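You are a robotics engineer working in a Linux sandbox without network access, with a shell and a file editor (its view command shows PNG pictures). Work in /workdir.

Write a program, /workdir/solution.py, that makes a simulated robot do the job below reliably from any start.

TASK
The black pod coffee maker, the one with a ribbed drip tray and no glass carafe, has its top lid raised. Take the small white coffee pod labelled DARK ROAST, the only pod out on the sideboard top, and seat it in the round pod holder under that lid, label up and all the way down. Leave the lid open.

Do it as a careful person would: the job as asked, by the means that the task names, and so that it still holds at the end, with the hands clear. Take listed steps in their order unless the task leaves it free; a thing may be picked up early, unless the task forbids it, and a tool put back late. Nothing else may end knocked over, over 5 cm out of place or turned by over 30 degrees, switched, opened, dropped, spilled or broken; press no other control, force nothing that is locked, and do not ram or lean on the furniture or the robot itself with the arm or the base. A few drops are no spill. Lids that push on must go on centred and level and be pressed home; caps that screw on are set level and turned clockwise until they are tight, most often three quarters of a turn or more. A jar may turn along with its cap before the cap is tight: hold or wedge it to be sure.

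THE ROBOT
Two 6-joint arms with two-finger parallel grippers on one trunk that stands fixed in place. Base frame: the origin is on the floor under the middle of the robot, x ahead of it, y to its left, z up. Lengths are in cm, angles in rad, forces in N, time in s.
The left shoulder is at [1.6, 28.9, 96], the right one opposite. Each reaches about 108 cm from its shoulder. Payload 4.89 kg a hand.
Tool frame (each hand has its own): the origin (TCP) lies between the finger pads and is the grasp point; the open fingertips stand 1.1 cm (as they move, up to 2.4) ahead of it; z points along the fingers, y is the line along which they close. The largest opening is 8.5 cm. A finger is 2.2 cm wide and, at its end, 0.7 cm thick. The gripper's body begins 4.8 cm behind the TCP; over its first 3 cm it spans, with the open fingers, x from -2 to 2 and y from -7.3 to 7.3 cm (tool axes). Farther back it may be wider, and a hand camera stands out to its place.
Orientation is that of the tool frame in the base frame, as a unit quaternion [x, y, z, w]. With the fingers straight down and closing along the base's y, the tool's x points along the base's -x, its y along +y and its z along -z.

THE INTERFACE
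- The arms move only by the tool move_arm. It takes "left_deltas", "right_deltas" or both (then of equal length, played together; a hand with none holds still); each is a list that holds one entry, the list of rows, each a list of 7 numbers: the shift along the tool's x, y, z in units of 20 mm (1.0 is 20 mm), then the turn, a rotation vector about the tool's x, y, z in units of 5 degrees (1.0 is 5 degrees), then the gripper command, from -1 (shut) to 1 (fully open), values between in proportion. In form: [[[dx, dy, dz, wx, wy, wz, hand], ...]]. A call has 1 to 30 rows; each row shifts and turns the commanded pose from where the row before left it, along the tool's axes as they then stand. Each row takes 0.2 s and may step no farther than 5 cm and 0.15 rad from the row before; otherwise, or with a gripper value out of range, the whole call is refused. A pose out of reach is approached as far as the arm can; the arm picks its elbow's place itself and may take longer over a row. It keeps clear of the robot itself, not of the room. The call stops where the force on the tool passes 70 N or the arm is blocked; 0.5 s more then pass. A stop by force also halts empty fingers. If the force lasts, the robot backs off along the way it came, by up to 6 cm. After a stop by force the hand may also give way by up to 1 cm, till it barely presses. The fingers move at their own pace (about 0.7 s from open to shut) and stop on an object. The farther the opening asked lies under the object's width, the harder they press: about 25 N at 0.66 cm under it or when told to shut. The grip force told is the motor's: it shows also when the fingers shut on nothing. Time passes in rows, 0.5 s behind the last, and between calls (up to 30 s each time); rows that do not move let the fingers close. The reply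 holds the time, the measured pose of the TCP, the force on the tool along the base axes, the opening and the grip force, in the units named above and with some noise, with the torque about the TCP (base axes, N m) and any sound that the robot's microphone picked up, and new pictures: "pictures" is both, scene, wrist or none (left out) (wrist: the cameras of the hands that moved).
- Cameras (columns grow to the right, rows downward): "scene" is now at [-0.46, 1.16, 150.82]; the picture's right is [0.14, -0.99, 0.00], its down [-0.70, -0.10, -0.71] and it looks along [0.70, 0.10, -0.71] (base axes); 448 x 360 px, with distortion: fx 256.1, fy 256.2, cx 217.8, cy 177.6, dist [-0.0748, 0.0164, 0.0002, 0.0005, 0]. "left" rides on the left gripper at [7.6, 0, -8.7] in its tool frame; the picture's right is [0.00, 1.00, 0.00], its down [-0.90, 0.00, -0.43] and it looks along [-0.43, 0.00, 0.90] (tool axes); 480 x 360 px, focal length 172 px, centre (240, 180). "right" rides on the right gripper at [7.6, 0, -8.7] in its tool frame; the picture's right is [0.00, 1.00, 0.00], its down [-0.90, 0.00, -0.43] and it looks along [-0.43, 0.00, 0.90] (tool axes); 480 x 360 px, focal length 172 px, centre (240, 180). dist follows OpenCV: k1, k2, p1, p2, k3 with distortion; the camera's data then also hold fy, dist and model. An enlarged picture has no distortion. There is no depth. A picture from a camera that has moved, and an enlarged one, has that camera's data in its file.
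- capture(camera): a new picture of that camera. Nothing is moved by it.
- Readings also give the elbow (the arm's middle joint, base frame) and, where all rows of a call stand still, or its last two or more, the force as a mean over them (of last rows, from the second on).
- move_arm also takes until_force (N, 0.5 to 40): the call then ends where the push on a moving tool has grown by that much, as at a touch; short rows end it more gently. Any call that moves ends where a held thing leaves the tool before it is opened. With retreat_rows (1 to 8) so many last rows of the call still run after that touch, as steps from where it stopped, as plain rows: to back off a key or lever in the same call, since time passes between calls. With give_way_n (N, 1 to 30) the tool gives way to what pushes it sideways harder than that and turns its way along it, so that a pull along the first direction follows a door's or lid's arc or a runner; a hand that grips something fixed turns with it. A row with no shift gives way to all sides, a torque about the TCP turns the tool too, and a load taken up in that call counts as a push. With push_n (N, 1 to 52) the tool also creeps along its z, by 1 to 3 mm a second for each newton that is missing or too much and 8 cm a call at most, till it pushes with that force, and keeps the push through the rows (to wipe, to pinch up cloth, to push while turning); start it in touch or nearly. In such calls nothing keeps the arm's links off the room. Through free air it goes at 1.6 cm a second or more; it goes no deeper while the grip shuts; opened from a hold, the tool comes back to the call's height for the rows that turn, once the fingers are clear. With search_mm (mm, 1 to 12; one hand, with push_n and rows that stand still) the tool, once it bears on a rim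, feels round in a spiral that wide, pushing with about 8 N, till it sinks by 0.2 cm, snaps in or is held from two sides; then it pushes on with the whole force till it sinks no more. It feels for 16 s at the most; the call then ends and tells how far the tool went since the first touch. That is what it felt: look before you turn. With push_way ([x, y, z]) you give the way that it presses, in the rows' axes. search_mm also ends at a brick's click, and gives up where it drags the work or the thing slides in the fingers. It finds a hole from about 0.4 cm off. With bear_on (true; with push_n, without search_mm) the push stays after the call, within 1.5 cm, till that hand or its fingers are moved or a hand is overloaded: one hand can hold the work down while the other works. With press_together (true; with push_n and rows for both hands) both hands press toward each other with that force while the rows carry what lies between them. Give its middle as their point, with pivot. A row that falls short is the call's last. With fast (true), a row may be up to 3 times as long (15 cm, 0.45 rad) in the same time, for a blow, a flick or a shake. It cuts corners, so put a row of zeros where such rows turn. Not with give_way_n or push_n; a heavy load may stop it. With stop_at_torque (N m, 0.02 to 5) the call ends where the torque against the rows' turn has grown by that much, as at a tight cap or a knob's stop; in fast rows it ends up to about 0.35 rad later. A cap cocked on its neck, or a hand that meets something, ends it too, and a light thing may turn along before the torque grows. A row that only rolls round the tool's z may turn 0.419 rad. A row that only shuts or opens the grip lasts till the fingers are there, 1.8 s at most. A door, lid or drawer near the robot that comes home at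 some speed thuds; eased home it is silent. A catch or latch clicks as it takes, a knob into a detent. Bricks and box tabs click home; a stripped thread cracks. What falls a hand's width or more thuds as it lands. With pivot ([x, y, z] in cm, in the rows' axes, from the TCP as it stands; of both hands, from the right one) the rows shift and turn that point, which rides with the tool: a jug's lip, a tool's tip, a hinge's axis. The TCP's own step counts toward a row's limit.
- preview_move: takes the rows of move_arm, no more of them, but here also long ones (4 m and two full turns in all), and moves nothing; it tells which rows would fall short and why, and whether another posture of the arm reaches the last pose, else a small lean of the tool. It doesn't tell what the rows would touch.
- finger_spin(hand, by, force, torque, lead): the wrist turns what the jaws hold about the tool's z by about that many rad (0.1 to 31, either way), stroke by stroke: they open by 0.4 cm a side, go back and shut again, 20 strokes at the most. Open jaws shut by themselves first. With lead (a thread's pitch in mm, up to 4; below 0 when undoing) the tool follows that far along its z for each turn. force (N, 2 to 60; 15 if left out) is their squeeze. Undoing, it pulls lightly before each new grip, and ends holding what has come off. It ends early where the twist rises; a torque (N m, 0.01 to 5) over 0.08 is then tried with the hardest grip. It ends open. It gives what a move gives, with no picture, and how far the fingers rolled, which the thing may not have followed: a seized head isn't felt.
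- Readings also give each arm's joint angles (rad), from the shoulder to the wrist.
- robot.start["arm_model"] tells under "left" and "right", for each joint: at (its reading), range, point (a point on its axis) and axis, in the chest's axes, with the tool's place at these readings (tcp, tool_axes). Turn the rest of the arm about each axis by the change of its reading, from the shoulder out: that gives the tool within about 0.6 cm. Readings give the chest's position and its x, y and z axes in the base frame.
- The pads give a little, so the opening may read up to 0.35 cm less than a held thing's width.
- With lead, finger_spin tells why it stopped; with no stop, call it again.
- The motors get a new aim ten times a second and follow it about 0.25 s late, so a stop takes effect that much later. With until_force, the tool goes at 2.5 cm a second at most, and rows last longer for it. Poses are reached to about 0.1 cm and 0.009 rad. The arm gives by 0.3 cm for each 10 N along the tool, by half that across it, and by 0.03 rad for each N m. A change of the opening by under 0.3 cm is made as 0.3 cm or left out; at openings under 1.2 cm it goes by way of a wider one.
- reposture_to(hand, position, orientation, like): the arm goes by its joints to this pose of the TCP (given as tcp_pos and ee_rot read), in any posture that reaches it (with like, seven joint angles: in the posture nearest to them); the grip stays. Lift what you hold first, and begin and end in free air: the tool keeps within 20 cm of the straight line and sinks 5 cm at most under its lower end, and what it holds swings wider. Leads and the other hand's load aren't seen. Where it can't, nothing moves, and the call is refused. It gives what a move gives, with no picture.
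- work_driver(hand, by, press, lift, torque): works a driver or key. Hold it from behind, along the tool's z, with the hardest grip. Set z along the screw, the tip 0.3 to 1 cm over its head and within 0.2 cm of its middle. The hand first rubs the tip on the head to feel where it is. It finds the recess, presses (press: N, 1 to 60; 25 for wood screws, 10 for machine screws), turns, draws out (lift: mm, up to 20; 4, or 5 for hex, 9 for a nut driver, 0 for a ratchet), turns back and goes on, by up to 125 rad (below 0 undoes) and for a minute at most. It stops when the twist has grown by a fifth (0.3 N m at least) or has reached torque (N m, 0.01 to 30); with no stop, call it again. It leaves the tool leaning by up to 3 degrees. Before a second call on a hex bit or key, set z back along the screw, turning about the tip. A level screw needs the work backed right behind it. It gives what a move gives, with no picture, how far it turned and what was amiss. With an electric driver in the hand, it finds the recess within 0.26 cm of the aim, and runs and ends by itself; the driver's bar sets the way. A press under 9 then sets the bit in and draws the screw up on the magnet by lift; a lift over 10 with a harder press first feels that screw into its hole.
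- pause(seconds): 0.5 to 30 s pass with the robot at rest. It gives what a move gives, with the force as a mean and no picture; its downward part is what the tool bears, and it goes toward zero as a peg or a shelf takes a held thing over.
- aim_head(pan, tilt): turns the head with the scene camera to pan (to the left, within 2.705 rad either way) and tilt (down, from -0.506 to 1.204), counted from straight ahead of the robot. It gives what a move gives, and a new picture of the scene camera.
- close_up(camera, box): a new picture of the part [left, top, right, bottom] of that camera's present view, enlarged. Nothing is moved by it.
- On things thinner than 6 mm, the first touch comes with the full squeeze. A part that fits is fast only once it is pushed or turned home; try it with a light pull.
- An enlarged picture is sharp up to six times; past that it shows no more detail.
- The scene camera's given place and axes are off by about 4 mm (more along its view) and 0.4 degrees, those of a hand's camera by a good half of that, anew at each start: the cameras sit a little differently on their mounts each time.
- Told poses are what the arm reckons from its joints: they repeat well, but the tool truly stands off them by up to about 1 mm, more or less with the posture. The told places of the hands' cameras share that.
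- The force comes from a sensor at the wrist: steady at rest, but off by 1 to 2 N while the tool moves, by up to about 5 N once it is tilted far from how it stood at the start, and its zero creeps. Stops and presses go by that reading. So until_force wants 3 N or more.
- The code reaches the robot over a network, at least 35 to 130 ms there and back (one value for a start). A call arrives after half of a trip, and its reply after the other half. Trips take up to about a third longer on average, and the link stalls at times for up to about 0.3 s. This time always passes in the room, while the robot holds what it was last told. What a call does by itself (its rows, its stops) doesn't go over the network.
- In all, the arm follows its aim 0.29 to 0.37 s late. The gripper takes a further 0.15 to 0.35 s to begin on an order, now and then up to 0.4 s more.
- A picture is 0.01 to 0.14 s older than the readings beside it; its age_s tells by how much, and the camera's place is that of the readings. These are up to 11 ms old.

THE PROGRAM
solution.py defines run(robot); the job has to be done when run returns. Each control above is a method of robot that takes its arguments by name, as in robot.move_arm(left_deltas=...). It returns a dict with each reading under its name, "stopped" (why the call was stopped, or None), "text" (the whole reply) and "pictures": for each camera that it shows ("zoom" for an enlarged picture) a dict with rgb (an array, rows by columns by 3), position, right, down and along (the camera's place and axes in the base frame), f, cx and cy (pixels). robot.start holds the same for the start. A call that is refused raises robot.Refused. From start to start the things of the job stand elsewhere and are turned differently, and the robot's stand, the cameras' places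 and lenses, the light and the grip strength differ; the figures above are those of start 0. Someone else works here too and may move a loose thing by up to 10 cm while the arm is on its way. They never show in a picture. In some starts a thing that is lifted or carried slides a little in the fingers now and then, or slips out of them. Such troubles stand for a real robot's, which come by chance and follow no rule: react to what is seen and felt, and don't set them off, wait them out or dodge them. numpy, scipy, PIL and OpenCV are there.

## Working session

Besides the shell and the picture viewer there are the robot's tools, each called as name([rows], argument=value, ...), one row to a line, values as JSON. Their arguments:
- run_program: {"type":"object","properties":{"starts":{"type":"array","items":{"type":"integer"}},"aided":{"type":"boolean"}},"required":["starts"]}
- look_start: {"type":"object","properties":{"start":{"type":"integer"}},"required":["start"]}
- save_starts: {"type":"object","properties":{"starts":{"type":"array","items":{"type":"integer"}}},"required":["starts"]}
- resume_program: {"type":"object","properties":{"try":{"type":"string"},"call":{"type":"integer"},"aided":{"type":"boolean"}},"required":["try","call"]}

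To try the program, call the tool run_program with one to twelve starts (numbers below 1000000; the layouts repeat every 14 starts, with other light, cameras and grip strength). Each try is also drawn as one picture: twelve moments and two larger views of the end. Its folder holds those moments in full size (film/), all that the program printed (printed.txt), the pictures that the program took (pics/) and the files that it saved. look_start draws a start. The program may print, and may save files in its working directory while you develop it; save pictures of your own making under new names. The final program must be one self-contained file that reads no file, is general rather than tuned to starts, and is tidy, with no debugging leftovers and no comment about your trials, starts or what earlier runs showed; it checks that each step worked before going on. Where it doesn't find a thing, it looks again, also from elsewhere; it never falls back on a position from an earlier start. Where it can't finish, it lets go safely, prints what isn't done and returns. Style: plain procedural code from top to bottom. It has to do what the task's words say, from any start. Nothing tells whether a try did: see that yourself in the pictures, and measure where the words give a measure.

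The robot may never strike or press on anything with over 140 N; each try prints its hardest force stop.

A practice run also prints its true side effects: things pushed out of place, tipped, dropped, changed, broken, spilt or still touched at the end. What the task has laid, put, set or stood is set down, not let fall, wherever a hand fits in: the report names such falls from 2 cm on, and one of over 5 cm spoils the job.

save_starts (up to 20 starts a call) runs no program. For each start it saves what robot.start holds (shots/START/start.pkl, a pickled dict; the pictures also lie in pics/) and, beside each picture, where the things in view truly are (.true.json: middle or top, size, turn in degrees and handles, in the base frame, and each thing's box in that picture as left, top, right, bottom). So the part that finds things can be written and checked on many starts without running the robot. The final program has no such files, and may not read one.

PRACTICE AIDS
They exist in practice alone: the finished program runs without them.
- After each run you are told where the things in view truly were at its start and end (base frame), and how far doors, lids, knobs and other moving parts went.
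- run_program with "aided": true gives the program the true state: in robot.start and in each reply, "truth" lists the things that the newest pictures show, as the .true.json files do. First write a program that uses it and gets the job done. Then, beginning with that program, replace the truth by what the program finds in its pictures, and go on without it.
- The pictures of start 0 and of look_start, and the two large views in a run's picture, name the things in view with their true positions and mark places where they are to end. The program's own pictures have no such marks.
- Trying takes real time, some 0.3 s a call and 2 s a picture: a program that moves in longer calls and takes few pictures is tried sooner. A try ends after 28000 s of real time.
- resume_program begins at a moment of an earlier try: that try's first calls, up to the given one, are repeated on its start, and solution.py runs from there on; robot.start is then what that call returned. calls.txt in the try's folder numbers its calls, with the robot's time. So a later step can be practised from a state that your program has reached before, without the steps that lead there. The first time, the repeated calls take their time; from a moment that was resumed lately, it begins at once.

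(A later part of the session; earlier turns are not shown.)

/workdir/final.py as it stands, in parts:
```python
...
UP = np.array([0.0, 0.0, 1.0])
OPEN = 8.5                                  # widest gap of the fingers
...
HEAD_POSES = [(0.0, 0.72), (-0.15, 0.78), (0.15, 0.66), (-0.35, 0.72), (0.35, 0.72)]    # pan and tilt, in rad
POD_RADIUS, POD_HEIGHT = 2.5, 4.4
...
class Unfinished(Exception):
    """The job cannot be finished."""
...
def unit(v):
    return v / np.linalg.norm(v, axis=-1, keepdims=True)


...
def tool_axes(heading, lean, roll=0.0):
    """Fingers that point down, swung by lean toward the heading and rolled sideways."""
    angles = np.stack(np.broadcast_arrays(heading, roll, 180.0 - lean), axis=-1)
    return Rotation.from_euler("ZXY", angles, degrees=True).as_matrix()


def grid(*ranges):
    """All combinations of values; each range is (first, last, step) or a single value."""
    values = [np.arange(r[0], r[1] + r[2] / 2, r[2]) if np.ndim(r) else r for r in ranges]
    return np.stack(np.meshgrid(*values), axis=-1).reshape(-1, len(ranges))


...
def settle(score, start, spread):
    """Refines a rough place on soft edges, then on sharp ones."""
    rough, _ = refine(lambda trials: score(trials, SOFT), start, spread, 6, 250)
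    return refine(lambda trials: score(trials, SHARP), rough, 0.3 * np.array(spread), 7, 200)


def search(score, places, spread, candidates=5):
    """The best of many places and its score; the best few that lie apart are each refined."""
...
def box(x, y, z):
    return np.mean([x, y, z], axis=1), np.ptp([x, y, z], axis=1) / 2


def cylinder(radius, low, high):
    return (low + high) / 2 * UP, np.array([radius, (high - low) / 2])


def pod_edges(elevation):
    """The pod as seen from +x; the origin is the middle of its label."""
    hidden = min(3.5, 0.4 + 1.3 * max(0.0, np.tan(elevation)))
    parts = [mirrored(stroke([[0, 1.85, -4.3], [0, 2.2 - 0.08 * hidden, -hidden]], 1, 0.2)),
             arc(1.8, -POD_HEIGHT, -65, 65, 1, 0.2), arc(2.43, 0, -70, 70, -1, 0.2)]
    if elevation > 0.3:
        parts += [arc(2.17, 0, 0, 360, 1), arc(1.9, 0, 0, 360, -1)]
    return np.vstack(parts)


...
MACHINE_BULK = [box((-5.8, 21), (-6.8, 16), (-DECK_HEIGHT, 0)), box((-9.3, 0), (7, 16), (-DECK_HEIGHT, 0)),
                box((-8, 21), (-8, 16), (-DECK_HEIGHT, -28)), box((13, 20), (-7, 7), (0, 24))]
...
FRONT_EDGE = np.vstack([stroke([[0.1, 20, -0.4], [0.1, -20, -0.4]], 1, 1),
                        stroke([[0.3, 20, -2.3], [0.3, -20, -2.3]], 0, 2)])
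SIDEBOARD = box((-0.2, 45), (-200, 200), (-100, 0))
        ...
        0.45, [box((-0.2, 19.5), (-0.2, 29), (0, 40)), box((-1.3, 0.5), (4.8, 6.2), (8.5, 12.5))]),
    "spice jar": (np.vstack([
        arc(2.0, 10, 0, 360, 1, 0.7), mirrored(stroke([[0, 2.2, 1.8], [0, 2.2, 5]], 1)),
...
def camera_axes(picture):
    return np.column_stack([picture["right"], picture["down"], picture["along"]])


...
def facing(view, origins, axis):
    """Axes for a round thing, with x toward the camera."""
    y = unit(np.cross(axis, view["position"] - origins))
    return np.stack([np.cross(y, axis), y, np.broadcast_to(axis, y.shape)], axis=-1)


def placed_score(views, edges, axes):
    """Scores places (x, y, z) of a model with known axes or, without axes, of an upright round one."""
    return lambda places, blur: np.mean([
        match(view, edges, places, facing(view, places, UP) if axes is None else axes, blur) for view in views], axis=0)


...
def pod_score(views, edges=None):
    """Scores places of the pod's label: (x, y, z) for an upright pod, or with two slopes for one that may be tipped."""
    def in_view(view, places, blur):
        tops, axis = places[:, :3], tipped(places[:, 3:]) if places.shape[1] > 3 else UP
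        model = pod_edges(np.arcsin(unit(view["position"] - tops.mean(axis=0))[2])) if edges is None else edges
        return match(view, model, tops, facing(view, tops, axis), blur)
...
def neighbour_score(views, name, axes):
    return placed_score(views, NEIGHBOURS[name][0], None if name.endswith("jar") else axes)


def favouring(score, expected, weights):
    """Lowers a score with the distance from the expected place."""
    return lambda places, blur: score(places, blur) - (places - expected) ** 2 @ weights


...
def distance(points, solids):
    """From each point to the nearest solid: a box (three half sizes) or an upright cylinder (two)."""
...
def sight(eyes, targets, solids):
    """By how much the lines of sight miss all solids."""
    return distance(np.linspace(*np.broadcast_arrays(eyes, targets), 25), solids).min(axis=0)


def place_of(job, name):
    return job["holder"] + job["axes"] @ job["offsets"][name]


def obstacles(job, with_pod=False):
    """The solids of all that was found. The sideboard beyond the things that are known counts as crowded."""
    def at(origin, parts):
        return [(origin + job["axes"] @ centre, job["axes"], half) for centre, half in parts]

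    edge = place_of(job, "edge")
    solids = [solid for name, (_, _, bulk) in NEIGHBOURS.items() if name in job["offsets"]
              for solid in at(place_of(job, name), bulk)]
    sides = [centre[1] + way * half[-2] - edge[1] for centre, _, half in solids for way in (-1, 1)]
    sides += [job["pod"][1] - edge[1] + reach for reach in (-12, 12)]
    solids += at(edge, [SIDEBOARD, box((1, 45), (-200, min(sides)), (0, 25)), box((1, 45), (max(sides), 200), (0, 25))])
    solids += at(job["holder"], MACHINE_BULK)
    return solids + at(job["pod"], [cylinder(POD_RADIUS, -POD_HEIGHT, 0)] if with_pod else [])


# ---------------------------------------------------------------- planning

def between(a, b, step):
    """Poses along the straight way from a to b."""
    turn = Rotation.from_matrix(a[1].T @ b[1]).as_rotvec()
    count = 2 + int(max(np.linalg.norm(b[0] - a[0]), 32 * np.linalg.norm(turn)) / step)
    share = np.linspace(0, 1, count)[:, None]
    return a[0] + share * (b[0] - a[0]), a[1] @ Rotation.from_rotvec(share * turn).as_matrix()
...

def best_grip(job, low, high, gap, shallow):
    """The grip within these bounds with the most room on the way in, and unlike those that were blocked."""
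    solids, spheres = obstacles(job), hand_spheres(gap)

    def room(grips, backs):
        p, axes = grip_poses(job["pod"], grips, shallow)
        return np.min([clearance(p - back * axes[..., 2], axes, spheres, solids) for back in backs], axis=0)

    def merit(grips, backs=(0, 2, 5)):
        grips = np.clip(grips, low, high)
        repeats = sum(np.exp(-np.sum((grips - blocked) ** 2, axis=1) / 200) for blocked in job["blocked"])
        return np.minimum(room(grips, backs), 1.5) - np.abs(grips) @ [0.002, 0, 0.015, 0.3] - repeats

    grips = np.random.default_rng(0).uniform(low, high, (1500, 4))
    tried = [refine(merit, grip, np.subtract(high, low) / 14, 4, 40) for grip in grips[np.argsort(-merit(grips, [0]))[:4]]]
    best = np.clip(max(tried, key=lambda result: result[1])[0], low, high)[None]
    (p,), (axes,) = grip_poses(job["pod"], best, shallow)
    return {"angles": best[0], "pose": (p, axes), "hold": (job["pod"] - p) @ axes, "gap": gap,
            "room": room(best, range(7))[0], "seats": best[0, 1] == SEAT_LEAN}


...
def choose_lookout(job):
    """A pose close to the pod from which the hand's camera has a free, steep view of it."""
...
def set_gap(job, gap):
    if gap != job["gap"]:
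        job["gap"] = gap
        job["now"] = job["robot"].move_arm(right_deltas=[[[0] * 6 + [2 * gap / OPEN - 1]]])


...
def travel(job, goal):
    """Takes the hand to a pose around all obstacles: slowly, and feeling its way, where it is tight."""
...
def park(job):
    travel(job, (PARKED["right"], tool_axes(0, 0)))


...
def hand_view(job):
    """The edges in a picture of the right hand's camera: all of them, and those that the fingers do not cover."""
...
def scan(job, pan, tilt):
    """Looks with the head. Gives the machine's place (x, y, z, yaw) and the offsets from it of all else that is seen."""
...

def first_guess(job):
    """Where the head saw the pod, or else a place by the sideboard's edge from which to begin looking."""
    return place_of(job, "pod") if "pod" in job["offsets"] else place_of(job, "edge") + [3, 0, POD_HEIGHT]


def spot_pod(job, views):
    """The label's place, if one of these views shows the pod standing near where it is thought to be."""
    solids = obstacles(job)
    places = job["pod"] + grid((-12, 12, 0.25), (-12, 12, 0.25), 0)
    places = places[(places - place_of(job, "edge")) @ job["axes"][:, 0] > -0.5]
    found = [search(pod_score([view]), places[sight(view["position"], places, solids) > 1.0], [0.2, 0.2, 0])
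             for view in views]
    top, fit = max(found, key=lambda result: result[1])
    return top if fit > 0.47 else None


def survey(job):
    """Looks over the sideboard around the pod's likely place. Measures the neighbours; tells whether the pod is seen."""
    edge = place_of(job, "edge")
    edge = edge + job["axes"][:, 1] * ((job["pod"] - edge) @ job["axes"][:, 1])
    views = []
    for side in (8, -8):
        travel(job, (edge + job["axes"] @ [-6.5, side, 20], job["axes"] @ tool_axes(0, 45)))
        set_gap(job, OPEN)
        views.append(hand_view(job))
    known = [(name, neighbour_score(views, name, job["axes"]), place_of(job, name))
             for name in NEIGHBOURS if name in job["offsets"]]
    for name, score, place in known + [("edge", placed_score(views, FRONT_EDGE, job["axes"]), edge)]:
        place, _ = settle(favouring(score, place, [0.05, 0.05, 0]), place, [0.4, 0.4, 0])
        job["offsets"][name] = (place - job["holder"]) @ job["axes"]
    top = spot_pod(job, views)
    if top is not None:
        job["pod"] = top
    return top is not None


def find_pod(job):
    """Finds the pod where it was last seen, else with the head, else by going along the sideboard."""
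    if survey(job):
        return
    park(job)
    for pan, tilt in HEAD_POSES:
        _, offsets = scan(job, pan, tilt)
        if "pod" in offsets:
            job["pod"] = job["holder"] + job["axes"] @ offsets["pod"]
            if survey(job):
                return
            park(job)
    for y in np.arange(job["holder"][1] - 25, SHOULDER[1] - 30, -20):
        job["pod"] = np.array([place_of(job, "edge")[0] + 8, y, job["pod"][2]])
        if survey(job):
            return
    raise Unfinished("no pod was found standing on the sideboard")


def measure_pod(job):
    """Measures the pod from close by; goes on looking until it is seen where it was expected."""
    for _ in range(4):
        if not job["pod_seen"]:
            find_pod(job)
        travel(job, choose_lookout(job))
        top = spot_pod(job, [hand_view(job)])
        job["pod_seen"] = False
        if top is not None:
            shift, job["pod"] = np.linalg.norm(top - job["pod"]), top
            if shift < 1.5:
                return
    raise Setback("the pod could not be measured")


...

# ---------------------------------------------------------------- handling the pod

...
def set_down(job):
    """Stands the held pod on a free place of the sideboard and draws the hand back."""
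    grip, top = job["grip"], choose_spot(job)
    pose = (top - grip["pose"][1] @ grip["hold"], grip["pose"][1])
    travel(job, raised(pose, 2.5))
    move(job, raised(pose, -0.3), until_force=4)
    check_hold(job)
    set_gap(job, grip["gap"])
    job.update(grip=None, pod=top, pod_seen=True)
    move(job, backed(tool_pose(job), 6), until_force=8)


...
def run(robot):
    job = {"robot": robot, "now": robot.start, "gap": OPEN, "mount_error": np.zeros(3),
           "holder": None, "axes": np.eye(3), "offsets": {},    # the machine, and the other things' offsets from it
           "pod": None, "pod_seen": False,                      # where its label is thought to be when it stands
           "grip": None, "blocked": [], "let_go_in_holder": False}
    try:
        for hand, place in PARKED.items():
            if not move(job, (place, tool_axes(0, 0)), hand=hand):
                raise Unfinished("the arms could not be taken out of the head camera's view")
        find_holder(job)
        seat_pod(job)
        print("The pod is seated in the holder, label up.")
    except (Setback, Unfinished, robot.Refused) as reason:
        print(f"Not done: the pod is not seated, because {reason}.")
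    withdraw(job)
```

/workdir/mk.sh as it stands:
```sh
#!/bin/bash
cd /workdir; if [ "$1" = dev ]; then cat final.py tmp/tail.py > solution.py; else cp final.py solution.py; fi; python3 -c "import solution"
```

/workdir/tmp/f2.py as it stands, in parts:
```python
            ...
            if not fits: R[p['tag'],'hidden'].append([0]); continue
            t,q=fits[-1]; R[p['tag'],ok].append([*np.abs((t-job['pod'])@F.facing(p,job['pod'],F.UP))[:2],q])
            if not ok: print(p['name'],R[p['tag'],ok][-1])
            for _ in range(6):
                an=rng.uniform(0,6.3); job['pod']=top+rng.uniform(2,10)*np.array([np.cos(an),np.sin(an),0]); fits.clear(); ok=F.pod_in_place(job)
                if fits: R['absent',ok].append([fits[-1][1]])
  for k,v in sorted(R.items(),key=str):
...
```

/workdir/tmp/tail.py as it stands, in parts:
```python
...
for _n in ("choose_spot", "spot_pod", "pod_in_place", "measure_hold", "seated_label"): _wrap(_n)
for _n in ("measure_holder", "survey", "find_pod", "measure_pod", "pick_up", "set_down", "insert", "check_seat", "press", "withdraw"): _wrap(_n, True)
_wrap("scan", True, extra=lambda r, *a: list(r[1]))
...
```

View /workdir/tmp/a.png

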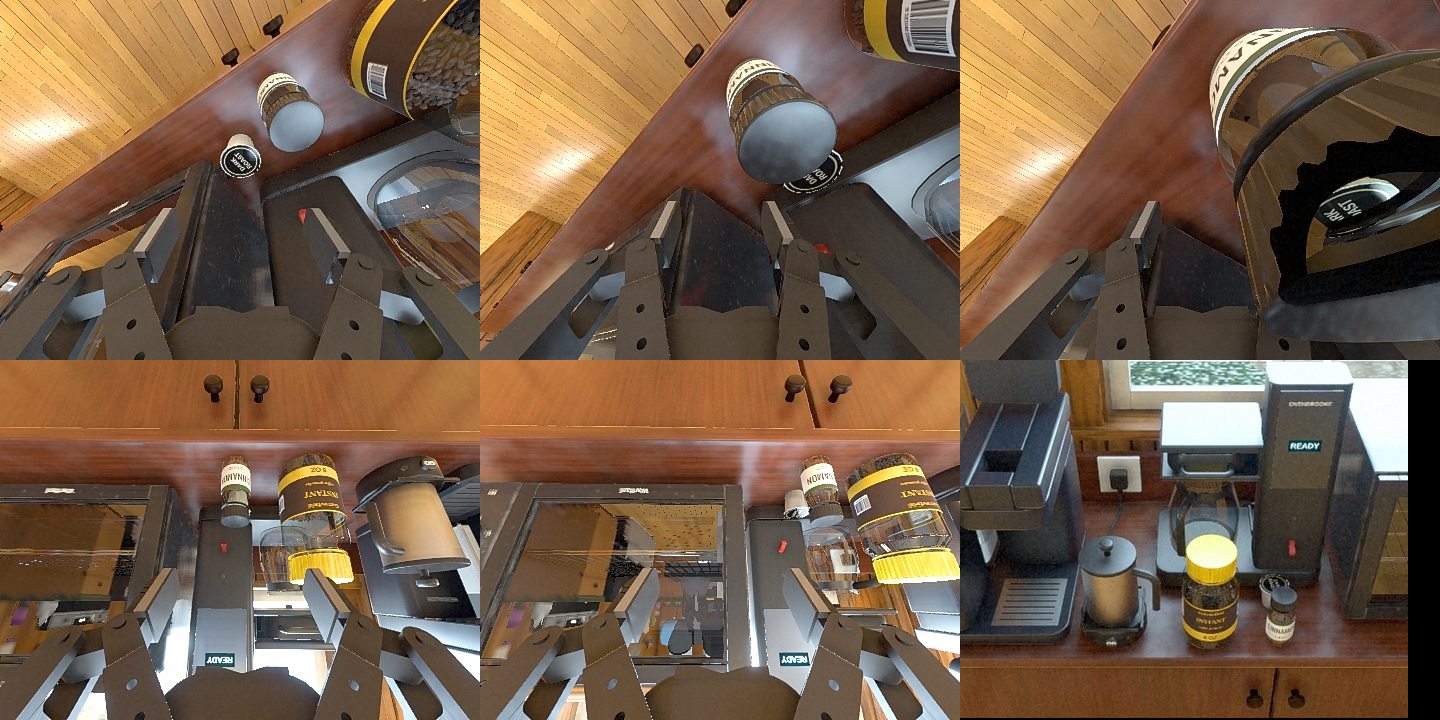

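```bash
cd /workdir && python3 - <<'EOF'
s=open('final.py').read()
def rep(a,b):
    global s
    assert s.count(a)==1,(s.count(a),a)
    s=s.replace(a,b)
a=s.index('def obstacles'); b=s.index('# ---------------------------------------------------------------- planning')
s=s[:a]+'''def obstacles(job, with_pod=False):
    """The solids of all that was found. Beyond the things that are known, the sideboard counts as crowded."""
    def at(origin, parts):
        return [(origin + job["axes"] @ centre, job["axes"], half) for centre, half in parts]

    solids = [solid for name, (_, _, bulk) in NEIGHBOURS.items() if name in job["offsets"]
              for solid in at(place_of(job, name), bulk)]
    edge = place_of(job, "edge")
    known = [centre[1] + way * half[-2] - edge[1] for centre, _, half in solids for way in (-1, 1)]
    known += [first_guess(job)[1] - edge[1] + reach for reach in (-16, 16)]
    crowded = [box((1, 45), (-200, min(known) + 4), (0, 25)), box((1, 45), (max(known) - 4, 200), (0, 25))]
    solids += at(edge, [SIDEBOARD, *crowded]) + at(job["holder"], MACHINE_BULK)
    return solids + at(job["pod"], [cylinder(POD_RADIUS, -POD_HEIGHT, 0)] if with_pod else [])


def standing_places(job, step):
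    """Wherever the label of a pod that stands on the sideboard may be."""
    places = place_of(job, "edge") + grid((0, 16, step), (-80, 80, step), POD_HEIGHT) @ job["axes"].T
    return places[distance(places, obstacles(job)) > POD_RADIUS - 0.6]


'''+s[b:]
a=s.index('def first_guess'); b=s.index('def spot_pod')
guess=s[a:b]; s=s[:a]+s[b:]
rep('def obstacles(job',guess+'def obstacles(job')
a=s.index('def spot_pod'); b=s.index('# ---------------------------------------------------------------- handling the pod')
s=s[:a]+'''def spot_pod(job, views):
    """The label's place, if one of these views shows the pod standing near where it is thought to be."""
    solids, places = obstacles(job), standing_places(job, 0.25)
    places = places[np.linalg.norm(places - job["pod"], axis=1) < 14]
    found = [search(pod_score([view]), places[sight(view["position"], places, solids) > 0.5], [0.2, 0.2, 0])
             for view in views]
    top, fit = max(found, key=lambda result: result[1])
    return top if fit > 0.47 else None


def in_plain_view(job, view, places):
    """Which of these places spot_pod has had a full view of."""
    x, y, z = ((places - view["position"]) @ camera_axes(view)).T
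    in_picture = (np.abs(x) < 1.1 * z) & (y > -0.8 * z) & (y < 0.15 * z)
    near = np.linalg.norm(places - job["pod"], axis=1) < 13
    return in_picture & near & (sight(view["position"], places - 2 * UP, obstacles(job)) > 1.6)


def survey(job):
    """Measures the neighbours and the sideboard's edge near the pod's likely place, and the pod if it shows."""
    edge = place_of(job, "edge")
    edge = edge + job["axes"][:, 1] * ((job["pod"] - edge) @ job["axes"][:, 1])
    views = []
    for side in (8, -8):
        travel(job, (edge + job["axes"] @ [-6.5, side, 20], job["axes"] @ tool_axes(0, 45)))
        set_gap(job, OPEN)
        views.append(hand_view(job))
    known = [(name, neighbour_score(views, name, job["axes"]), place_of(job, name))
             for name in NEIGHBOURS if name in job["offsets"]]
    for name, score, place in known + [("edge", placed_score(views, FRONT_EDGE, job["axes"]), edge)]:
        place, _ = settle(favouring(score, place, [0.05, 0.05, 0]), place, [0.4, 0.4, 0])
        job["offsets"][name] = (place - job["holder"]) @ job["axes"]
    top = spot_pod(job, views)
    job["pod"] = job["pod"] if top is None else top


def look_around(job):
    """Measures the pod from close by. Where it is not in sight, looks in turn at the nearest places not yet seen."""
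    last, unseen = job["pod"], standing_places(job, 1.0)
    unseen = unseen[distance(unseen, obstacles(job)) > POD_RADIUS]
    for _ in range(12):
        travel(job, choose_lookout(job))
        view = hand_view(job)
        top = spot_pod(job, [view])
        if top is not None:
            shift, job["pod"] = np.linalg.norm(top - job["pod"]), top
            if shift < 1.5:
                return True
            continue
        unseen = unseen[~in_plain_view(job, view, unseen) & (np.linalg.norm(unseen - job["pod"], axis=1) > 2.5)]
        if len(unseen) == 0:
            break
        job["pod"] = unseen[np.argmin(np.linalg.norm(unseen - last, axis=1))]
    return False


def find_pod(job):
    """Finds the pod with the hand's camera, and asks the head again where that fails."""
    if not job["just_set_down"]:
        survey(job)
    job["just_set_down"] = False
    if look_around(job):
        return
    for pan, tilt in HEAD_POSES:
        park(job)
        _, offsets = scan(job, pan, tilt)
        if "pod" in offsets:
            job["offsets"]["pod"] = offsets["pod"]
            job["pod"] = first_guess(job)
            survey(job)
            if look_around(job):
                return
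    raise Unfinished("no pod was found standing on the sideboard")


def pod_in_place(job):
    """Whether the pod still stands where it was measured, as far as the hand's camera can see that place."""
    view = hand_view(job)
    axes, edges = facing(view, job["pod"], UP), pod_edges(view, job["pod"])
    visible = sight(view["position"], job["pod"] + 0.4 * UP + edges[:, :3] @ axes.T, obstacles(job)) > 0.2
    if visible.mean() < 0.4:
        return True
    top, fit = settle(pod_score([view], edges[visible]), job["pod"], [0.3, 0.3, 0])
    depth, side, _ = np.abs((top - job["pod"]) @ axes)
    return fit > 0.42 and depth < 1.2 and side < 0.4


'''+s[b:]
rep('''def pod_edges(elevation):
    """The pod as seen from +x; the origin is the middle of its label."""
''','''def pod_edges(view, top):
    """The pod as this view would show it, with x toward the camera; the origin is the middle of its label."""
    elevation = np.arcsin(unit(view["position"] - top)[2])
''')
rep('pod_edges(np.arcsin(unit(view["position"] - tops.mean(axis=0))[2])) if edges','pod_edges(view, tops.mean(axis=0)) if edges')
rep('    measure_pod(job)\n','    find_pod(job)\n')
rep('pod=top, pod_seen=True','pod=top, just_set_down=True')
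rep('''"pod": None, "pod_seen": False,                      #''','''"pod": None,                                         #''')
rep('''"let_go_in_holder": False}''','''"just_set_down": False, "let_go_in_holder": False}''')
open('final.py','w').write(s)
t=open('tmp/tail.py').read().replace('"measure_pod"','"look_around"'); open('tmp/tail.py','w').write(t)
t=open('tmp/f2.py').read().replace('"spice jar":','"pod":[70,-25,74.4],"spice jar":').replace("R[p['tag'],ok].append([*np.abs","R[p['tag'],ok,F.sight(p['position'],top,F.obstacles(job))>2].append([*np.abs").replace("print(p['name'],R[p['tag'],ok][-1])","print(p['name'],t-top,q)").replace("R['absent',ok]","R['absent',ok,F.sight(p['position'],job['pod'],F.obstacles(job))>2]")
open('tmp/f2.py','w').write(t)
EOF
python3 tmp/f2.py
```

```text
('absent', np.False_, np.False_) 141 mean [ 0.21] min [-0.10] max [ 0.91]
('absent', np.False_, np.True_) 197 mean [ 0.18] min [-0.07] max [ 0.85]
('absent', np.True_, np.False_) 2 mean [ 0.56] min [ 0.48] max [ 0.65]
('absent', np.True_, np.True_) 2 mean [ 0.59] min [ 0.47] max [ 0.72]
('near0', 'hidden')    9 mean [ 0.00] min [ 0] max [ 0]
('near0', np.True_, np.False_) 3 mean [ 0.10  0.12  0.84] min [ 0.04  0.08  0.83] max [ 0.20  0.16  0.87]
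('near0', np.True_, np.True_) 14 mean [ 0.29  0.09  0.66] min [ 0.03  0.00  0.51] max [ 0.63  0.26  0.79]
('near3', 'hidden')    3 mean [ 0.00] min [ 0] max [ 0]
('near3', np.True_, np.False_) 9 mean [ 0.13  0.05  0.71] min [ 0.01  0.01  0.57] max [ 0.24  0.12  0.86]
('near3', np.True_, np.True_) 14 mean [ 0.25  0.10  0.86] min [ 0.00  0.03  0.72] max [ 0.55  0.23  0.91]
('near6', 'hidden')    2 mean [ 0.00] min [ 0] max [ 0]
('near6', np.True_, np.False_) 10 mean [ 0.09  0.07  0.62] min [ 0.01  0.00  0.49] max [ 0.22  0.22  0.82]
('near6', np.True_, np.True_) 21 mean [ 0.21  0.09  0.84] min [ 0.02  0.00  0.67] max [ 0.74  0.21  0.93]
```

```bash
cd /workdir && ./mk.sh dev && echo ok
```

```text
ok
```

run_program(starts=[81,9,2,4,31,44])

```text
start 81: the program ran to its end; ended at 110 s after 59 calls; force stops 0; side effects: none; picture: runs/023_start81/film.png
truly, at the start (base frame, cm): coffee pod middle [72.9, -22.0, 72.2], turned -171.0 degrees; coffee jar lid middle [70.5, -3.5, 86.6], turned -90.0 degrees; spice jar cap middle [69.0, -15.0, 79.3], turned -90.0 degrees; filter basket middle [88.2, -2.8, 94.6], slid to 0.0 (shut 0.0, open 11.5)
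truly, at the end (base frame, cm): coffee pod middle [75.2, 26.9, 99.4], turned -126.0 degrees
truly, parts that move: filter basket slides from 0 (shut) to 115 (open) mm: 0 at the start, 0 to 0 on the way, 0 at the end; microwave start button slides from 0 (shut) to 2 (open) mm: -0 at the start, -0 to -0 on the way, -0 at the end; microwave time dial turns from 0 (shut) to 330 (open) degrees: 0 at the start, 0 to 0 on the way, 0 at the end; microwave stop button slides from 0 (shut) to 2 (open) mm: -0 at the start, -0 to -0 on the way, -0 at the end; pod coffee maker lid turns from 0 (shut) to 100 (open) degrees: 100 at the start, 100 to 100 on the way, 100 at the end; cup size dial turns from 0 (shut) to 100 (open) degrees: 0 at the start, 0 to 0 on the way, 0 at the end; brew button slides from 0 (shut) to 2 (open) mm: -0 at the start, -0 to -0 on the way, -0 at the end; brew switch turns from 0 (shut) to 50 (open) degrees: -0 at the start, -0 to -0 on the way, -0 at the end
The pod is seated in the holder, label up.

start 9: the program ran to its end; ended at 139 s after 74 calls; force stops 0; side effects: none; picture: runs/023_start9/film.png
truly, at the start (base frame, cm): coffee pod middle [71.7, -23.4, 72.2], turned 132.0 degrees; microwave start button middle [64.7, 59.5, 120.8], slid to -0.0 (shut 0.0, open 0.2); cup size dial middle [66.6, 39.0, 91.0], turned to 0.0 degrees (shut 0.0, open 100.0); microwave time dial middle [63.8, 61.7, 131.4], turned to 0.0 degrees (shut 0.0, open 330.0); microwave stop button middle [64.7, 63.9, 120.8], slid to -0.0 (shut 0.0, open 0.2); pod coffee maker lid middle [91.5, 27.0, 112.9], turned to 100.0 degrees (shut 0.0, open 100.0)
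truly, at the end (base frame, cm): coffee pod middle [75.3, 27.2, 99.4], turned -180.0 degrees
truly, parts that move: microwave start button slides from 0 (shut) to 2 (open) mm: -0 at the start, -0 to -0 on the way, -0 at the end; cup size dial turns from 0 (shut) to 100 (open) degrees: 0 at the start, 0 to 0 on the way, 0 at the end; microwave time dial turns from 0 (shut) to 330 (open) degrees: 0 at the start, 0 to 0 on the way, 0 at the end; microwave stop button slides from 0 (shut) to 2 (open) mm: -0 at the start, -0 to -0 on the way, -0 at the end; pod coffee maker lid turns from 0 (shut) to 100 (open) degrees: 100 at the start, 100 to 100 on the way, 100 at the end; brew button slides from 0 (shut) to 2 (open) mm: -0 at the start, -0 to -0 on the way, -0 at the end; filter basket slides from 0 (shut) to 115 (open) mm: 0 at the start, 0 to 0 on the way, 0 at the end; brew switch turns from 0 (shut) to 50 (open) degrees: -0 at the start, -0 to -0 on the way, -0 at the end
Trying again: the pod is no longer where it was seen.
The pod is seated in the holder, label up.

start 2: the program ran to its end; ended at 105 s after 57 calls; force stops 0; side effects: none; picture: runs/023_start2/film.png
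truly, at the start (base frame, cm): coffee pod middle [64.9, -22.7, 72.2], turned -169.0 degrees; microwave start button middle [59.7, 59.5, 120.8], slid to -0.0 (shut 0.0, open 0.2)
truly, at the end (base frame, cm): coffee pod middle [70.2, 27.3, 99.4], turned -123.0 degrees; microwave start button middle [59.7, 59.5, 120.8], slid to -0.0 (shut 0.0, open 0.2); cup size dial middle [61.6, 39.0, 91.0], turned to 0.0 degrees (shut 0.0, open 100.0)
truly, parts that move: microwave start button slides from 0 (shut) to 2 (open) mm: -0 at the start, -0 to -0 on the way, -0 at the end; cup size dial turns from 0 (shut) to 100 (open) degrees: 0 at the start, 0 to 0 on the way, 0 at the end; microwave stop button slides from 0 (shut) to 2 (open) mm: -0 at the start, -0 to -0 on the way, -0 at the end; pod coffee maker lid turns from 0 (shut) to 100 (open) degrees: 100 at the start, 100 to 100 on the way, 100 at the end; brew button slides from 0 (shut) to 2 (open) mm: -0 at the start, -0 to -0 on the way, -0 at the end; filter basket slides from 0 (shut) to 115 (open) mm: 0 at the start, 0 to 0 on the way, 0 at the end; brew switch turns from 0 (shut) to 50 (open) degrees: -0 at the start, -0 to -0 on the way, -0 at the end; toaster oven door turns from 0 (shut) to 88 (open) degrees: -0 at the start, -0 to -0 on the way, -0 at the end
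The pod is seated in the holder, label up.

start 4: the program ran to its end; ended at 75 s after 43 calls; force stops 0; side effects: none; picture: runs/023_start4/film.png
truly, at the start (base frame, cm): coffee pod middle [62.3, -41.3, 72.2], turned -176.0 degrees; glass baking dish middle [79.0, -48.0, 103.0], turned -90.0 degrees; toaster oven door middle [66.7, -44.6, 86.9], turned to -0.0 degrees (shut 0.0, open 88.0)
truly, at the end (base frame, cm): coffee pod middle [70.1, 27.0, 99.4], turned -128.0 degrees; cup size dial middle [61.6, 39.0, 91.0], turned to 0.0 degrees (shut 0.0, open 100.0)
truly, parts that move: toaster oven door turns from 0 (shut) to 88 (open) degrees: -0 at the start, -0 to -0 on the way, -0 at the end; cup size dial turns from 0 (shut) to 100 (open) degrees: 0 at the start, 0 to 0 on the way, 0 at the end; microwave start button slides from 0 (shut) to 2 (open) mm: -0 at the start, -0 to -0 on the way, -0 at the end; microwave time dial turns from 0 (shut) to 330 (open) degrees: 0 at the start, 0 to 0 on the way, 0 at the end; microwave stop button slides from 0 (shut) to 2 (open) mm: -0 at the start, -0 to -0 on the way, -0 at the end; pod coffee maker lid turns from 0 (shut) to 100 (open) degrees: 100 at the start, 100 to 100 on the way, 100 at the end; brew button slides from 0 (shut) to 2 (open) mm: -0 at the start, -0 to -0 on the way, -0 at the end; filter basket slides from 0 (shut) to 115 (open) mm: 0 at the start, 0 to 0 on the way, 0 at the end
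The pod is seated in the holder, label up.

start 31: the program ran to its end; ended at 77 s after 41 calls; force stops 0; side effects: none; picture: runs/023_start31/film.png
truly, at the start (base frame, cm): coffee pod middle [66.8, -25.3, 72.2], turned 101.0 degrees; cup size dial middle [66.6, 39.0, 91.0], turned to 0.0 degrees (shut 0.0, open 100.0); frother lid middle [72.0, 12.5, 86.6], turned -90.0 degrees; microwave start button middle [64.7, 59.4, 120.8], slid to -0.0 (shut 0.0, open 0.2); pod coffee maker lid middle [91.5, 27.0, 112.9], turned to 100.0 degrees (shut 0.0, open 100.0); brew button middle [67.6, 39.0, 83.0], slid to -0.0 (shut 0.0, open 0.2); coffee jar lid middle [70.5, -3.5, 86.6], turned -90.0 degrees; microwave stop button middle [64.7, 63.8, 120.8], slid to -0.0 (shut 0.0, open 0.2)
truly, at the end (base frame, cm): coffee pod middle [75.3, 27.2, 99.4], turned 142.0 degrees
truly, parts that move: cup size dial turns from 0 (shut) to 100 (open) degrees: 0 at the start, 0 to 0 on the way, 0 at the end; microwave start button slides from 0 (shut) to 2 (open) mm: -0 at the start, -0 to -0 on the way, -0 at the end; pod coffee maker lid turns from 0 (shut) to 100 (open) degrees: 100 at the start, 100 to 100 on the way, 100 at the end; brew button slides from 0 (shut) to 2 (open) mm: -0 at the start, -0 to -0 on the way, -0 at the end; microwave stop button slides from 0 (shut) to 2 (open) mm: -0 at the start, -0 to -0 on the way, -0 at the end; microwave time dial turns from 0 (shut) to 330 (open) degrees: 0 at the start, 0 to 0 on the way, 0 at the end; filter basket slides from 0 (shut) to 115 (open) mm: 0 at the start, 0 to 0 on the way, 0 at the end; brew switch turns from 0 (shut) to 50 (open) degrees: -0 at the start, -0 to -0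 on the way, -0 at the end
The pod is seated in the holder, label up.

start 44: the program ran to its end; ended at 102 s after 57 calls; force stops 0; side effects: none; picture: runs/023_start44/film.png
truly, at the start (base frame, cm): coffee pod middle [64.9, -22.7, 72.2], turned -169.0 degrees; cup size dial middle [61.6, 39.0, 91.0], turned to 0.0 degrees (shut 0.0, open 100.0); microwave start button middle [59.7, 59.4, 120.8], slid to -0.0 (shut 0.0, open 0.2); pod coffee maker lid middle [86.5, 27.0, 112.9], turned to 100.0 degrees (shut 0.0, open 100.0); coffee jar lid middle [65.5, -3.5, 86.6], turned -90.0 degrees; microwave time dial middle [58.8, 61.6, 131.4], turned to 0.0 degrees (shut 0.0, open 330.0); microwave stop button middle [59.7, 63.8, 120.8], slid to -0.0 (shut 0.0, open 0.2); frother lid middle [67.0, 12.5, 86.6], turned -90.0 degrees; brew button middle [62.6, 39.0, 83.0], slid to -0.0 (shut 0.0, open 0.2); spice jar cap middle [64.0, -15.0, 79.3], turned -90.0 degrees; glass baking dish middle [79.0, -48.0, 103.0], turned -90.0 degrees; toaster oven door middle [66.7, -44.6, 86.9], turned to -0.0 degrees (shut 0.0, open 88.0); filter basket middle [83.2, -2.8, 94.6], slid to 0.0 (shut 0.0, open 11.5); pod coffee maker middle [76.5, 31.5, 85.7], turned -90.0 degrees
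truly, at the end (base frame, cm): coffee pod middle [70.3, 27.2, 99.4], turned -125.0 degrees; cup size dial middle [61.6, 39.0, 91.0], turned to 0.0 degrees (shut 0.0, open 100.0)
truly, parts that move: cup size dial turns from 0 (shut) to 100 (open) degrees: 0 at the start, 0 to 0 on the way, 0 at the end; microwave start button slides from 0 (shut) to 2 (open) mm: -0 at the start, -0 to -0 on the way, -0 at the end; pod coffee maker lid turns from 0 (shut) to 100 (open) degrees: 100 at the start, 100 to 100 on the way, 100 at the end; microwave time dial turns from 0 (shut) to 330 (open) degrees: 0 at the start, 0 to 0 on the way, 0 at the end; microwave stop button slides from 0 (shut) to 2 (open) mm: -0 at the start, -0 to -0 on the way, -0 at the end; brew button slides from 0 (shut) to 2 (open) mm: -0 at the start, -0 to -0 on the way, -0 at the end; toaster oven door turns from 0 (shut) to 88 (open) degrees: -0 at the start, -0 to -0 on the way, -0 at the end; filter basket slides from 0 (shut) to 115 (open) mm: 0 at the start, 0 to 0 on the way, 0 at the end
The pod is seated in the holder, label up.
```

```bash
cd /workdir && for s in 81 9 2 4 31 44; do echo "== $s"; grep -h 'spot_pod\|best_grip\|look_around ->\|RAISED\|choose_spot\|measure_hold ->\|seated_label' runs/023_start$s/log.txt | sed 's/^ *//' | cut -c1-80 | tr '\n' ';' | sed 's/best_grip//g; s/spot_pod ->/pod/g; s/angles: //g'; echo; done
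```

```text
== 81
pod [73.0, -22.01, 74.51];pod [72.88, -22.04, 74.51];look_around -> True; {[9.73, 57.0, 0.0, 0.0], room: -0.96}; {[-42.23, 16.05, 0.58, 0.03], room: 0.57};choose_spot -> [67.57, -25.09, 74.51];pod [67.47, -25.07, 74.51];look_around -> True; {[0.0, 57.0, 0.0, 0.0], room: 2.17};measure_hold -> ([74.87, 27.07, 108.59], [-0.05, -0.04, 1.0]);seated_label -> ([75.19, 27.02, 101.69], 0.77);
== 9
pod [72.06, -23.3, 74.43];pod [71.91, -23.39, 74.43];look_around -> True; {[-12.42, 57.0, 0.0, 0.0], room: -1.06}; {[-44.97, 19.44, 0.01, -0.02], room: 0.45};pick_up RAISED Setback('the pod is no longer where it was seen');pod [76.68, -17.49, 74.43];pod [76.55, -17.71, 74.43];look_around -> True; {[14.26, 57.0, 0.0, 0.0], room: -2.82}; {[0.67, 17.34, 3.34, -0.04], room: 0.56};choose_spot -> [67.7, -23.79, 74.43];pod [67.52, -23.69, 74.43];look_around -> True; {[0.0, 57.0, 0.0, 0.0], room: 2.17};measure_hold -> ([75.13, 27.08, 108.3], [0.06, 0.0, 1.0]);seated_label -> ([75.34, 27.36, 101.59], 0.54);
== 2
pod [65.06, -22.91, 74.31];pod [64.85, -22.9, 74.31];look_around -> True; {[0.76, 57.0, 0.0, 0.0], room: 0.24}; {[-59.03, 15.76, 14.0, 0.04], room: 1.22};choose_spot -> [62.97, -23.91, 74.31];pod [62.8, -23.93, 74.31];look_around -> True; {[0.0, 57.0, 0.0, 0.0], room: 2.17};measure_hold -> ([70.1, 27.09, 108.4], [-0.06, 0.03, 1.0]);seated_label -> ([70.4, 27.31, 101.5], 0.49);
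== 4
pod [62.38, -41.13, 74.18];pod [62.43, -41.05, 74.18];look_around -> True; {[0.0, 57.0, 0.0, 0.0], room: 2.17};measure_hold -> ([70.01, 27.01, 108.4], [0.02, -0.07, 1.0]);seated_label -> ([70.06, 27.28, 101.34], 0.66);
== 31
pod [66.85, -25.31, 74.33];pod [66.72, -25.33, 74.33];look_around -> True; {[0.0, 57.0, 0.0, 0.0], room: 2.17};measure_hold -> ([75.16, 27.17, 107.29], [-0.03, -0.02, 1.0]);seated_label -> ([75.4, 27.39, 101.53], 0.36);
== 44
pod [65.1, -22.76, 74.26];pod [64.8, -22.8, 74.26];look_around -> True; {[-0.81, 57.0, 0.0, 0.0], room: 0.16}; {[-59.81, 15.95, 14.0, -0.01], room: 1.23};choose_spot -> [62.57, -23.82, 74.26];pod [62.52, -23.83, 74.26];look_around -> True; {[0.0, 57.0, 0.0, 0.0], room: 2.17};measure_hold -> ([70.2, 27.09, 107.85], [0.03, -0.04, 1.0]);seated_label -> ([70.35, 27.48, 101.4], 0.40);
```

```bash
cd /workdir && sed -n '40,46p' runs/022_start81/calls.txt
```

```text
40 68.0 s close_up
41 68.0 s close_up
42 68.1 s close_up
43 72.0 s aim_head
44 72.1 s close_up
45 72.2 s close_up
46 72.2 s close_up
```

resume_program(try="runs/022_start81", call=42)

```text
start 81: the program ran to its end; ended at 180 s after 61 calls; force stops 0; side effects: none; picture: runs/024_start81/film.png
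truly, at the start (base frame, cm): coffee pod middle [72.9, -22.0, 72.2], turned -171.0 degrees; coffee jar lid middle [70.5, -3.5, 86.6], turned -90.0 degrees; spice jar cap middle [69.0, -15.0, 79.3], turned -90.0 degrees; filter basket middle [88.2, -2.8, 94.6], slid to 0.0 (shut 0.0, open 11.5)
truly, at the end (base frame, cm): coffee pod middle [75.2, 26.9, 99.4], turned -118.0 degrees
truly, parts that move: filter basket slides from 0 (shut) to 115 (open) mm: 0 at the start, 0 to 0 on the way, 0 at the end; microwave start button slides from 0 (shut) to 2 (open) mm: -0 at the start, -0 to -0 on the way, -0 at the end; microwave time dial turns from 0 (shut) to 330 (open) degrees: 0 at the start, 0 to 0 on the way, 0 at the end; microwave stop button slides from 0 (shut) to 2 (open) mm: -0 at the start, -0 to -0 on the way, -0 at the end; pod coffee maker lid turns from 0 (shut) to 100 (open) degrees: 100 at the start, 100 to 100 on the way, 100 at the end; cup size dial turns from 0 (shut) to 100 (open) degrees: 0 at the start, 0 to 0 on the way, 0 at the end; brew button slides from 0 (shut) to 2 (open) mm: -0 at the start, -0 to -0 on the way, -0 at the end; toaster oven door turns from 0 (shut) to 88 (open) degrees: -0 at the start, -0 to -0 on the way, -0 at the end
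The pod is seated in the holder, label up.
```

```bash
cd /workdir && sed -n '/scan \[/p;/pick_up:/,/insert:/p' runs/024_start81/log.txt | sed 's/stopped in row/STOP/; s/ err .* F / F /' | grep -v 'set_gap 8.5' | cut -c1-140 | head -60
```

```text
 scan ['edge', 'toaster oven', 'drip coffee maker', 'spice jar', 'coffee jar']
 pick_up:
  find_pod:
   survey:
    move ([58.59, 4.18, 93.1], [1.0, 0.0, 135.0]) F [0.1, -2.3, -1.5] gap 8.51 t 84.5 2.2 
    move ([58.59, 4.18, 90.1], [1.0, 0.0, 135.0]) F [-0.4, -2.4, -1.8] gap 8.51 t 85.7 4.4 
    move ([58.74, -11.82, 90.1], [1.0, 0.0, 135.0]) F [0.2, -2.1, -2.4] gap 8.51 t 87.7 4.4 
    settle ([71.21, -25.85, 70.1], 0.19)
    settle ([80.58, -22.98, 70.1], 0.25)
    settle ([69.02, -14.99, 70.1], 0.88)
    settle ([70.35, -3.52, 70.1], 0.64)
    settle ([64.57, -3.78, 70.1], 0.46)
     search -> ([77.2, -14.68, 74.5], 0.63)
     search -> ([73.46, -9.18, 74.5], 0.29)
    spot_pod -> [77.2, -14.68, 74.5]
   look_around:
    move ([64.61, -12.61, 92.95], [-30.0, 0.0, 165.0]) F [0.3, -0.8, -0.3] gap 8.51 t 90.7 4.4 
    move ([73.61, -12.61, 89.95], [-30.0, 0.0, 165.0]) F [-0.3, -0.8, 0.0] gap 8.51 t 92.6 2.2 
     search -> ([77.05, -14.85, 74.5], 0.62)
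    spot_pod -> [77.05, -14.85, 74.5]
   look_around -> True
  best_grip {angles: [36.55, 57.0, 0.0, 0.0], room: -2.92}
  best_grip {angles: [16.43, 19.48, 6.1, -0.01], room: 0.40}
  set_gap 5.8 -> 5.81
  move ([70.9, -16.15, 87.32], [16.0, 6.0, 161.0]) F [-0.1, -0.8, -0.9] gap 5.81 t 99.1 2.2 
  move ([74.9, -16.15, 80.32], [16.0, 6.0, 161.0]) F [-0.7, -0.9, -0.7] gap 5.81 t 103.3 {'until_force': 8} 
   settle ([77.0, -14.8, 74.5], 0.84)
  pod_in_place -> True
  move ([75.77, -15.58, 77.51], [16.0, 6.0, 161.0]) F [-0.2, -0.8, -0.7] gap 5.81 t 105.6 {'until_force': 6} 
   settle ([76.97, -14.81, 74.5], 0.85)
  pod_in_place -> True
  move ([76.65, -15.01, 74.7], [16.0, 6.0, 161.0]) F [-0.2, -1.1, -0.5] gap 5.81 t 107.9 {'until_force': 6} 
   settle ([76.99, -14.83, 74.5], 0.79)
  pod_in_place -> True
  set_gap 0.0 -> 4.98
  move ([76.65, -15.01, 76.9], [16.0, 6.0, 161.0]) F [-0.3, -1.2, -1.2] gap 4.98 t 111.8 {'until_force': 8} 
 set_down:
  choose_spot -> [67.75, -22.94, 74.5]
  move ([67.47, -15.09, 96.35], [16.0, 6.0, 161.0]) F [-0.2, -0.7, -1.1] gap 4.98 t 122.0 {'until_force': 8} 
  move ([63.35, -23.1, 84.2], [16.0, 6.0, 161.0]) F [0.2, -0.3, -0.8] gap 4.98 t 123.8 4.4 
  move ([67.35, -23.1, 77.2], [16.0, 6.0, 161.0]) F [-0.6, -1.1, -0.7] gap 4.98 t 125.5 2.2 
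  move ([67.35, -23.1, 74.4], [16.0, 6.0, 161.0]) F [0.2, -0.6, 0.2] gap 4.98 t 127.5 {'until_force': 4} STOP 2 (right hand): the force on t
  set_gap 5.8 -> 5.78
  move ([65.68, -24.27, 80.31], [16.0, 6.0, 161.0]) F [0.3, -0.9, -1.1] gap 5.78 t 132.4 {'until_force': 8} 
 pick_up:
  find_pod:
   look_around:
    move ([65.68, -22.94, 82.23], [-0.0, 0.0, 165.0]) F [0.1, -1.2, -0.8] gap 5.78 t 134.7 2.2 
     search -> ([67.8, -22.99, 74.5], 0.63)
    spot_pod -> [67.8, -22.99, 74.5]
   look_around -> True
  best_grip {angles: [0.14, 57.0, 0.0, 0.0], room: 1.50}
  set_gap 6.4 -> 6.35
  move ([61.77, -23.01, 77.42], [0.0, 0.0, 123.0]) F [0.3, -3.7, -2.4] gap 6.35 t 140.2 2.2 
   settle ([68.01, -22.97, 74.5], 0.88)
  pod_in_place -> True
  move ([64.29, -23.0, 75.78], [0.0, 0.0, 123.0]) F [0.2, -3.5, -2.6] gap 6.35 t 142.5 {'until_force': 6} 
   settle ([68.05, -23.01, 74.5], 0.82)
  pod_in_place -> True
  move ([66.8, -23.0, 74.15], [0.0, 0.0, 123.0]) F [-0.4, -3.2, -2.3] gap 6.35 t 144.7 {'until_force': 6} 
```

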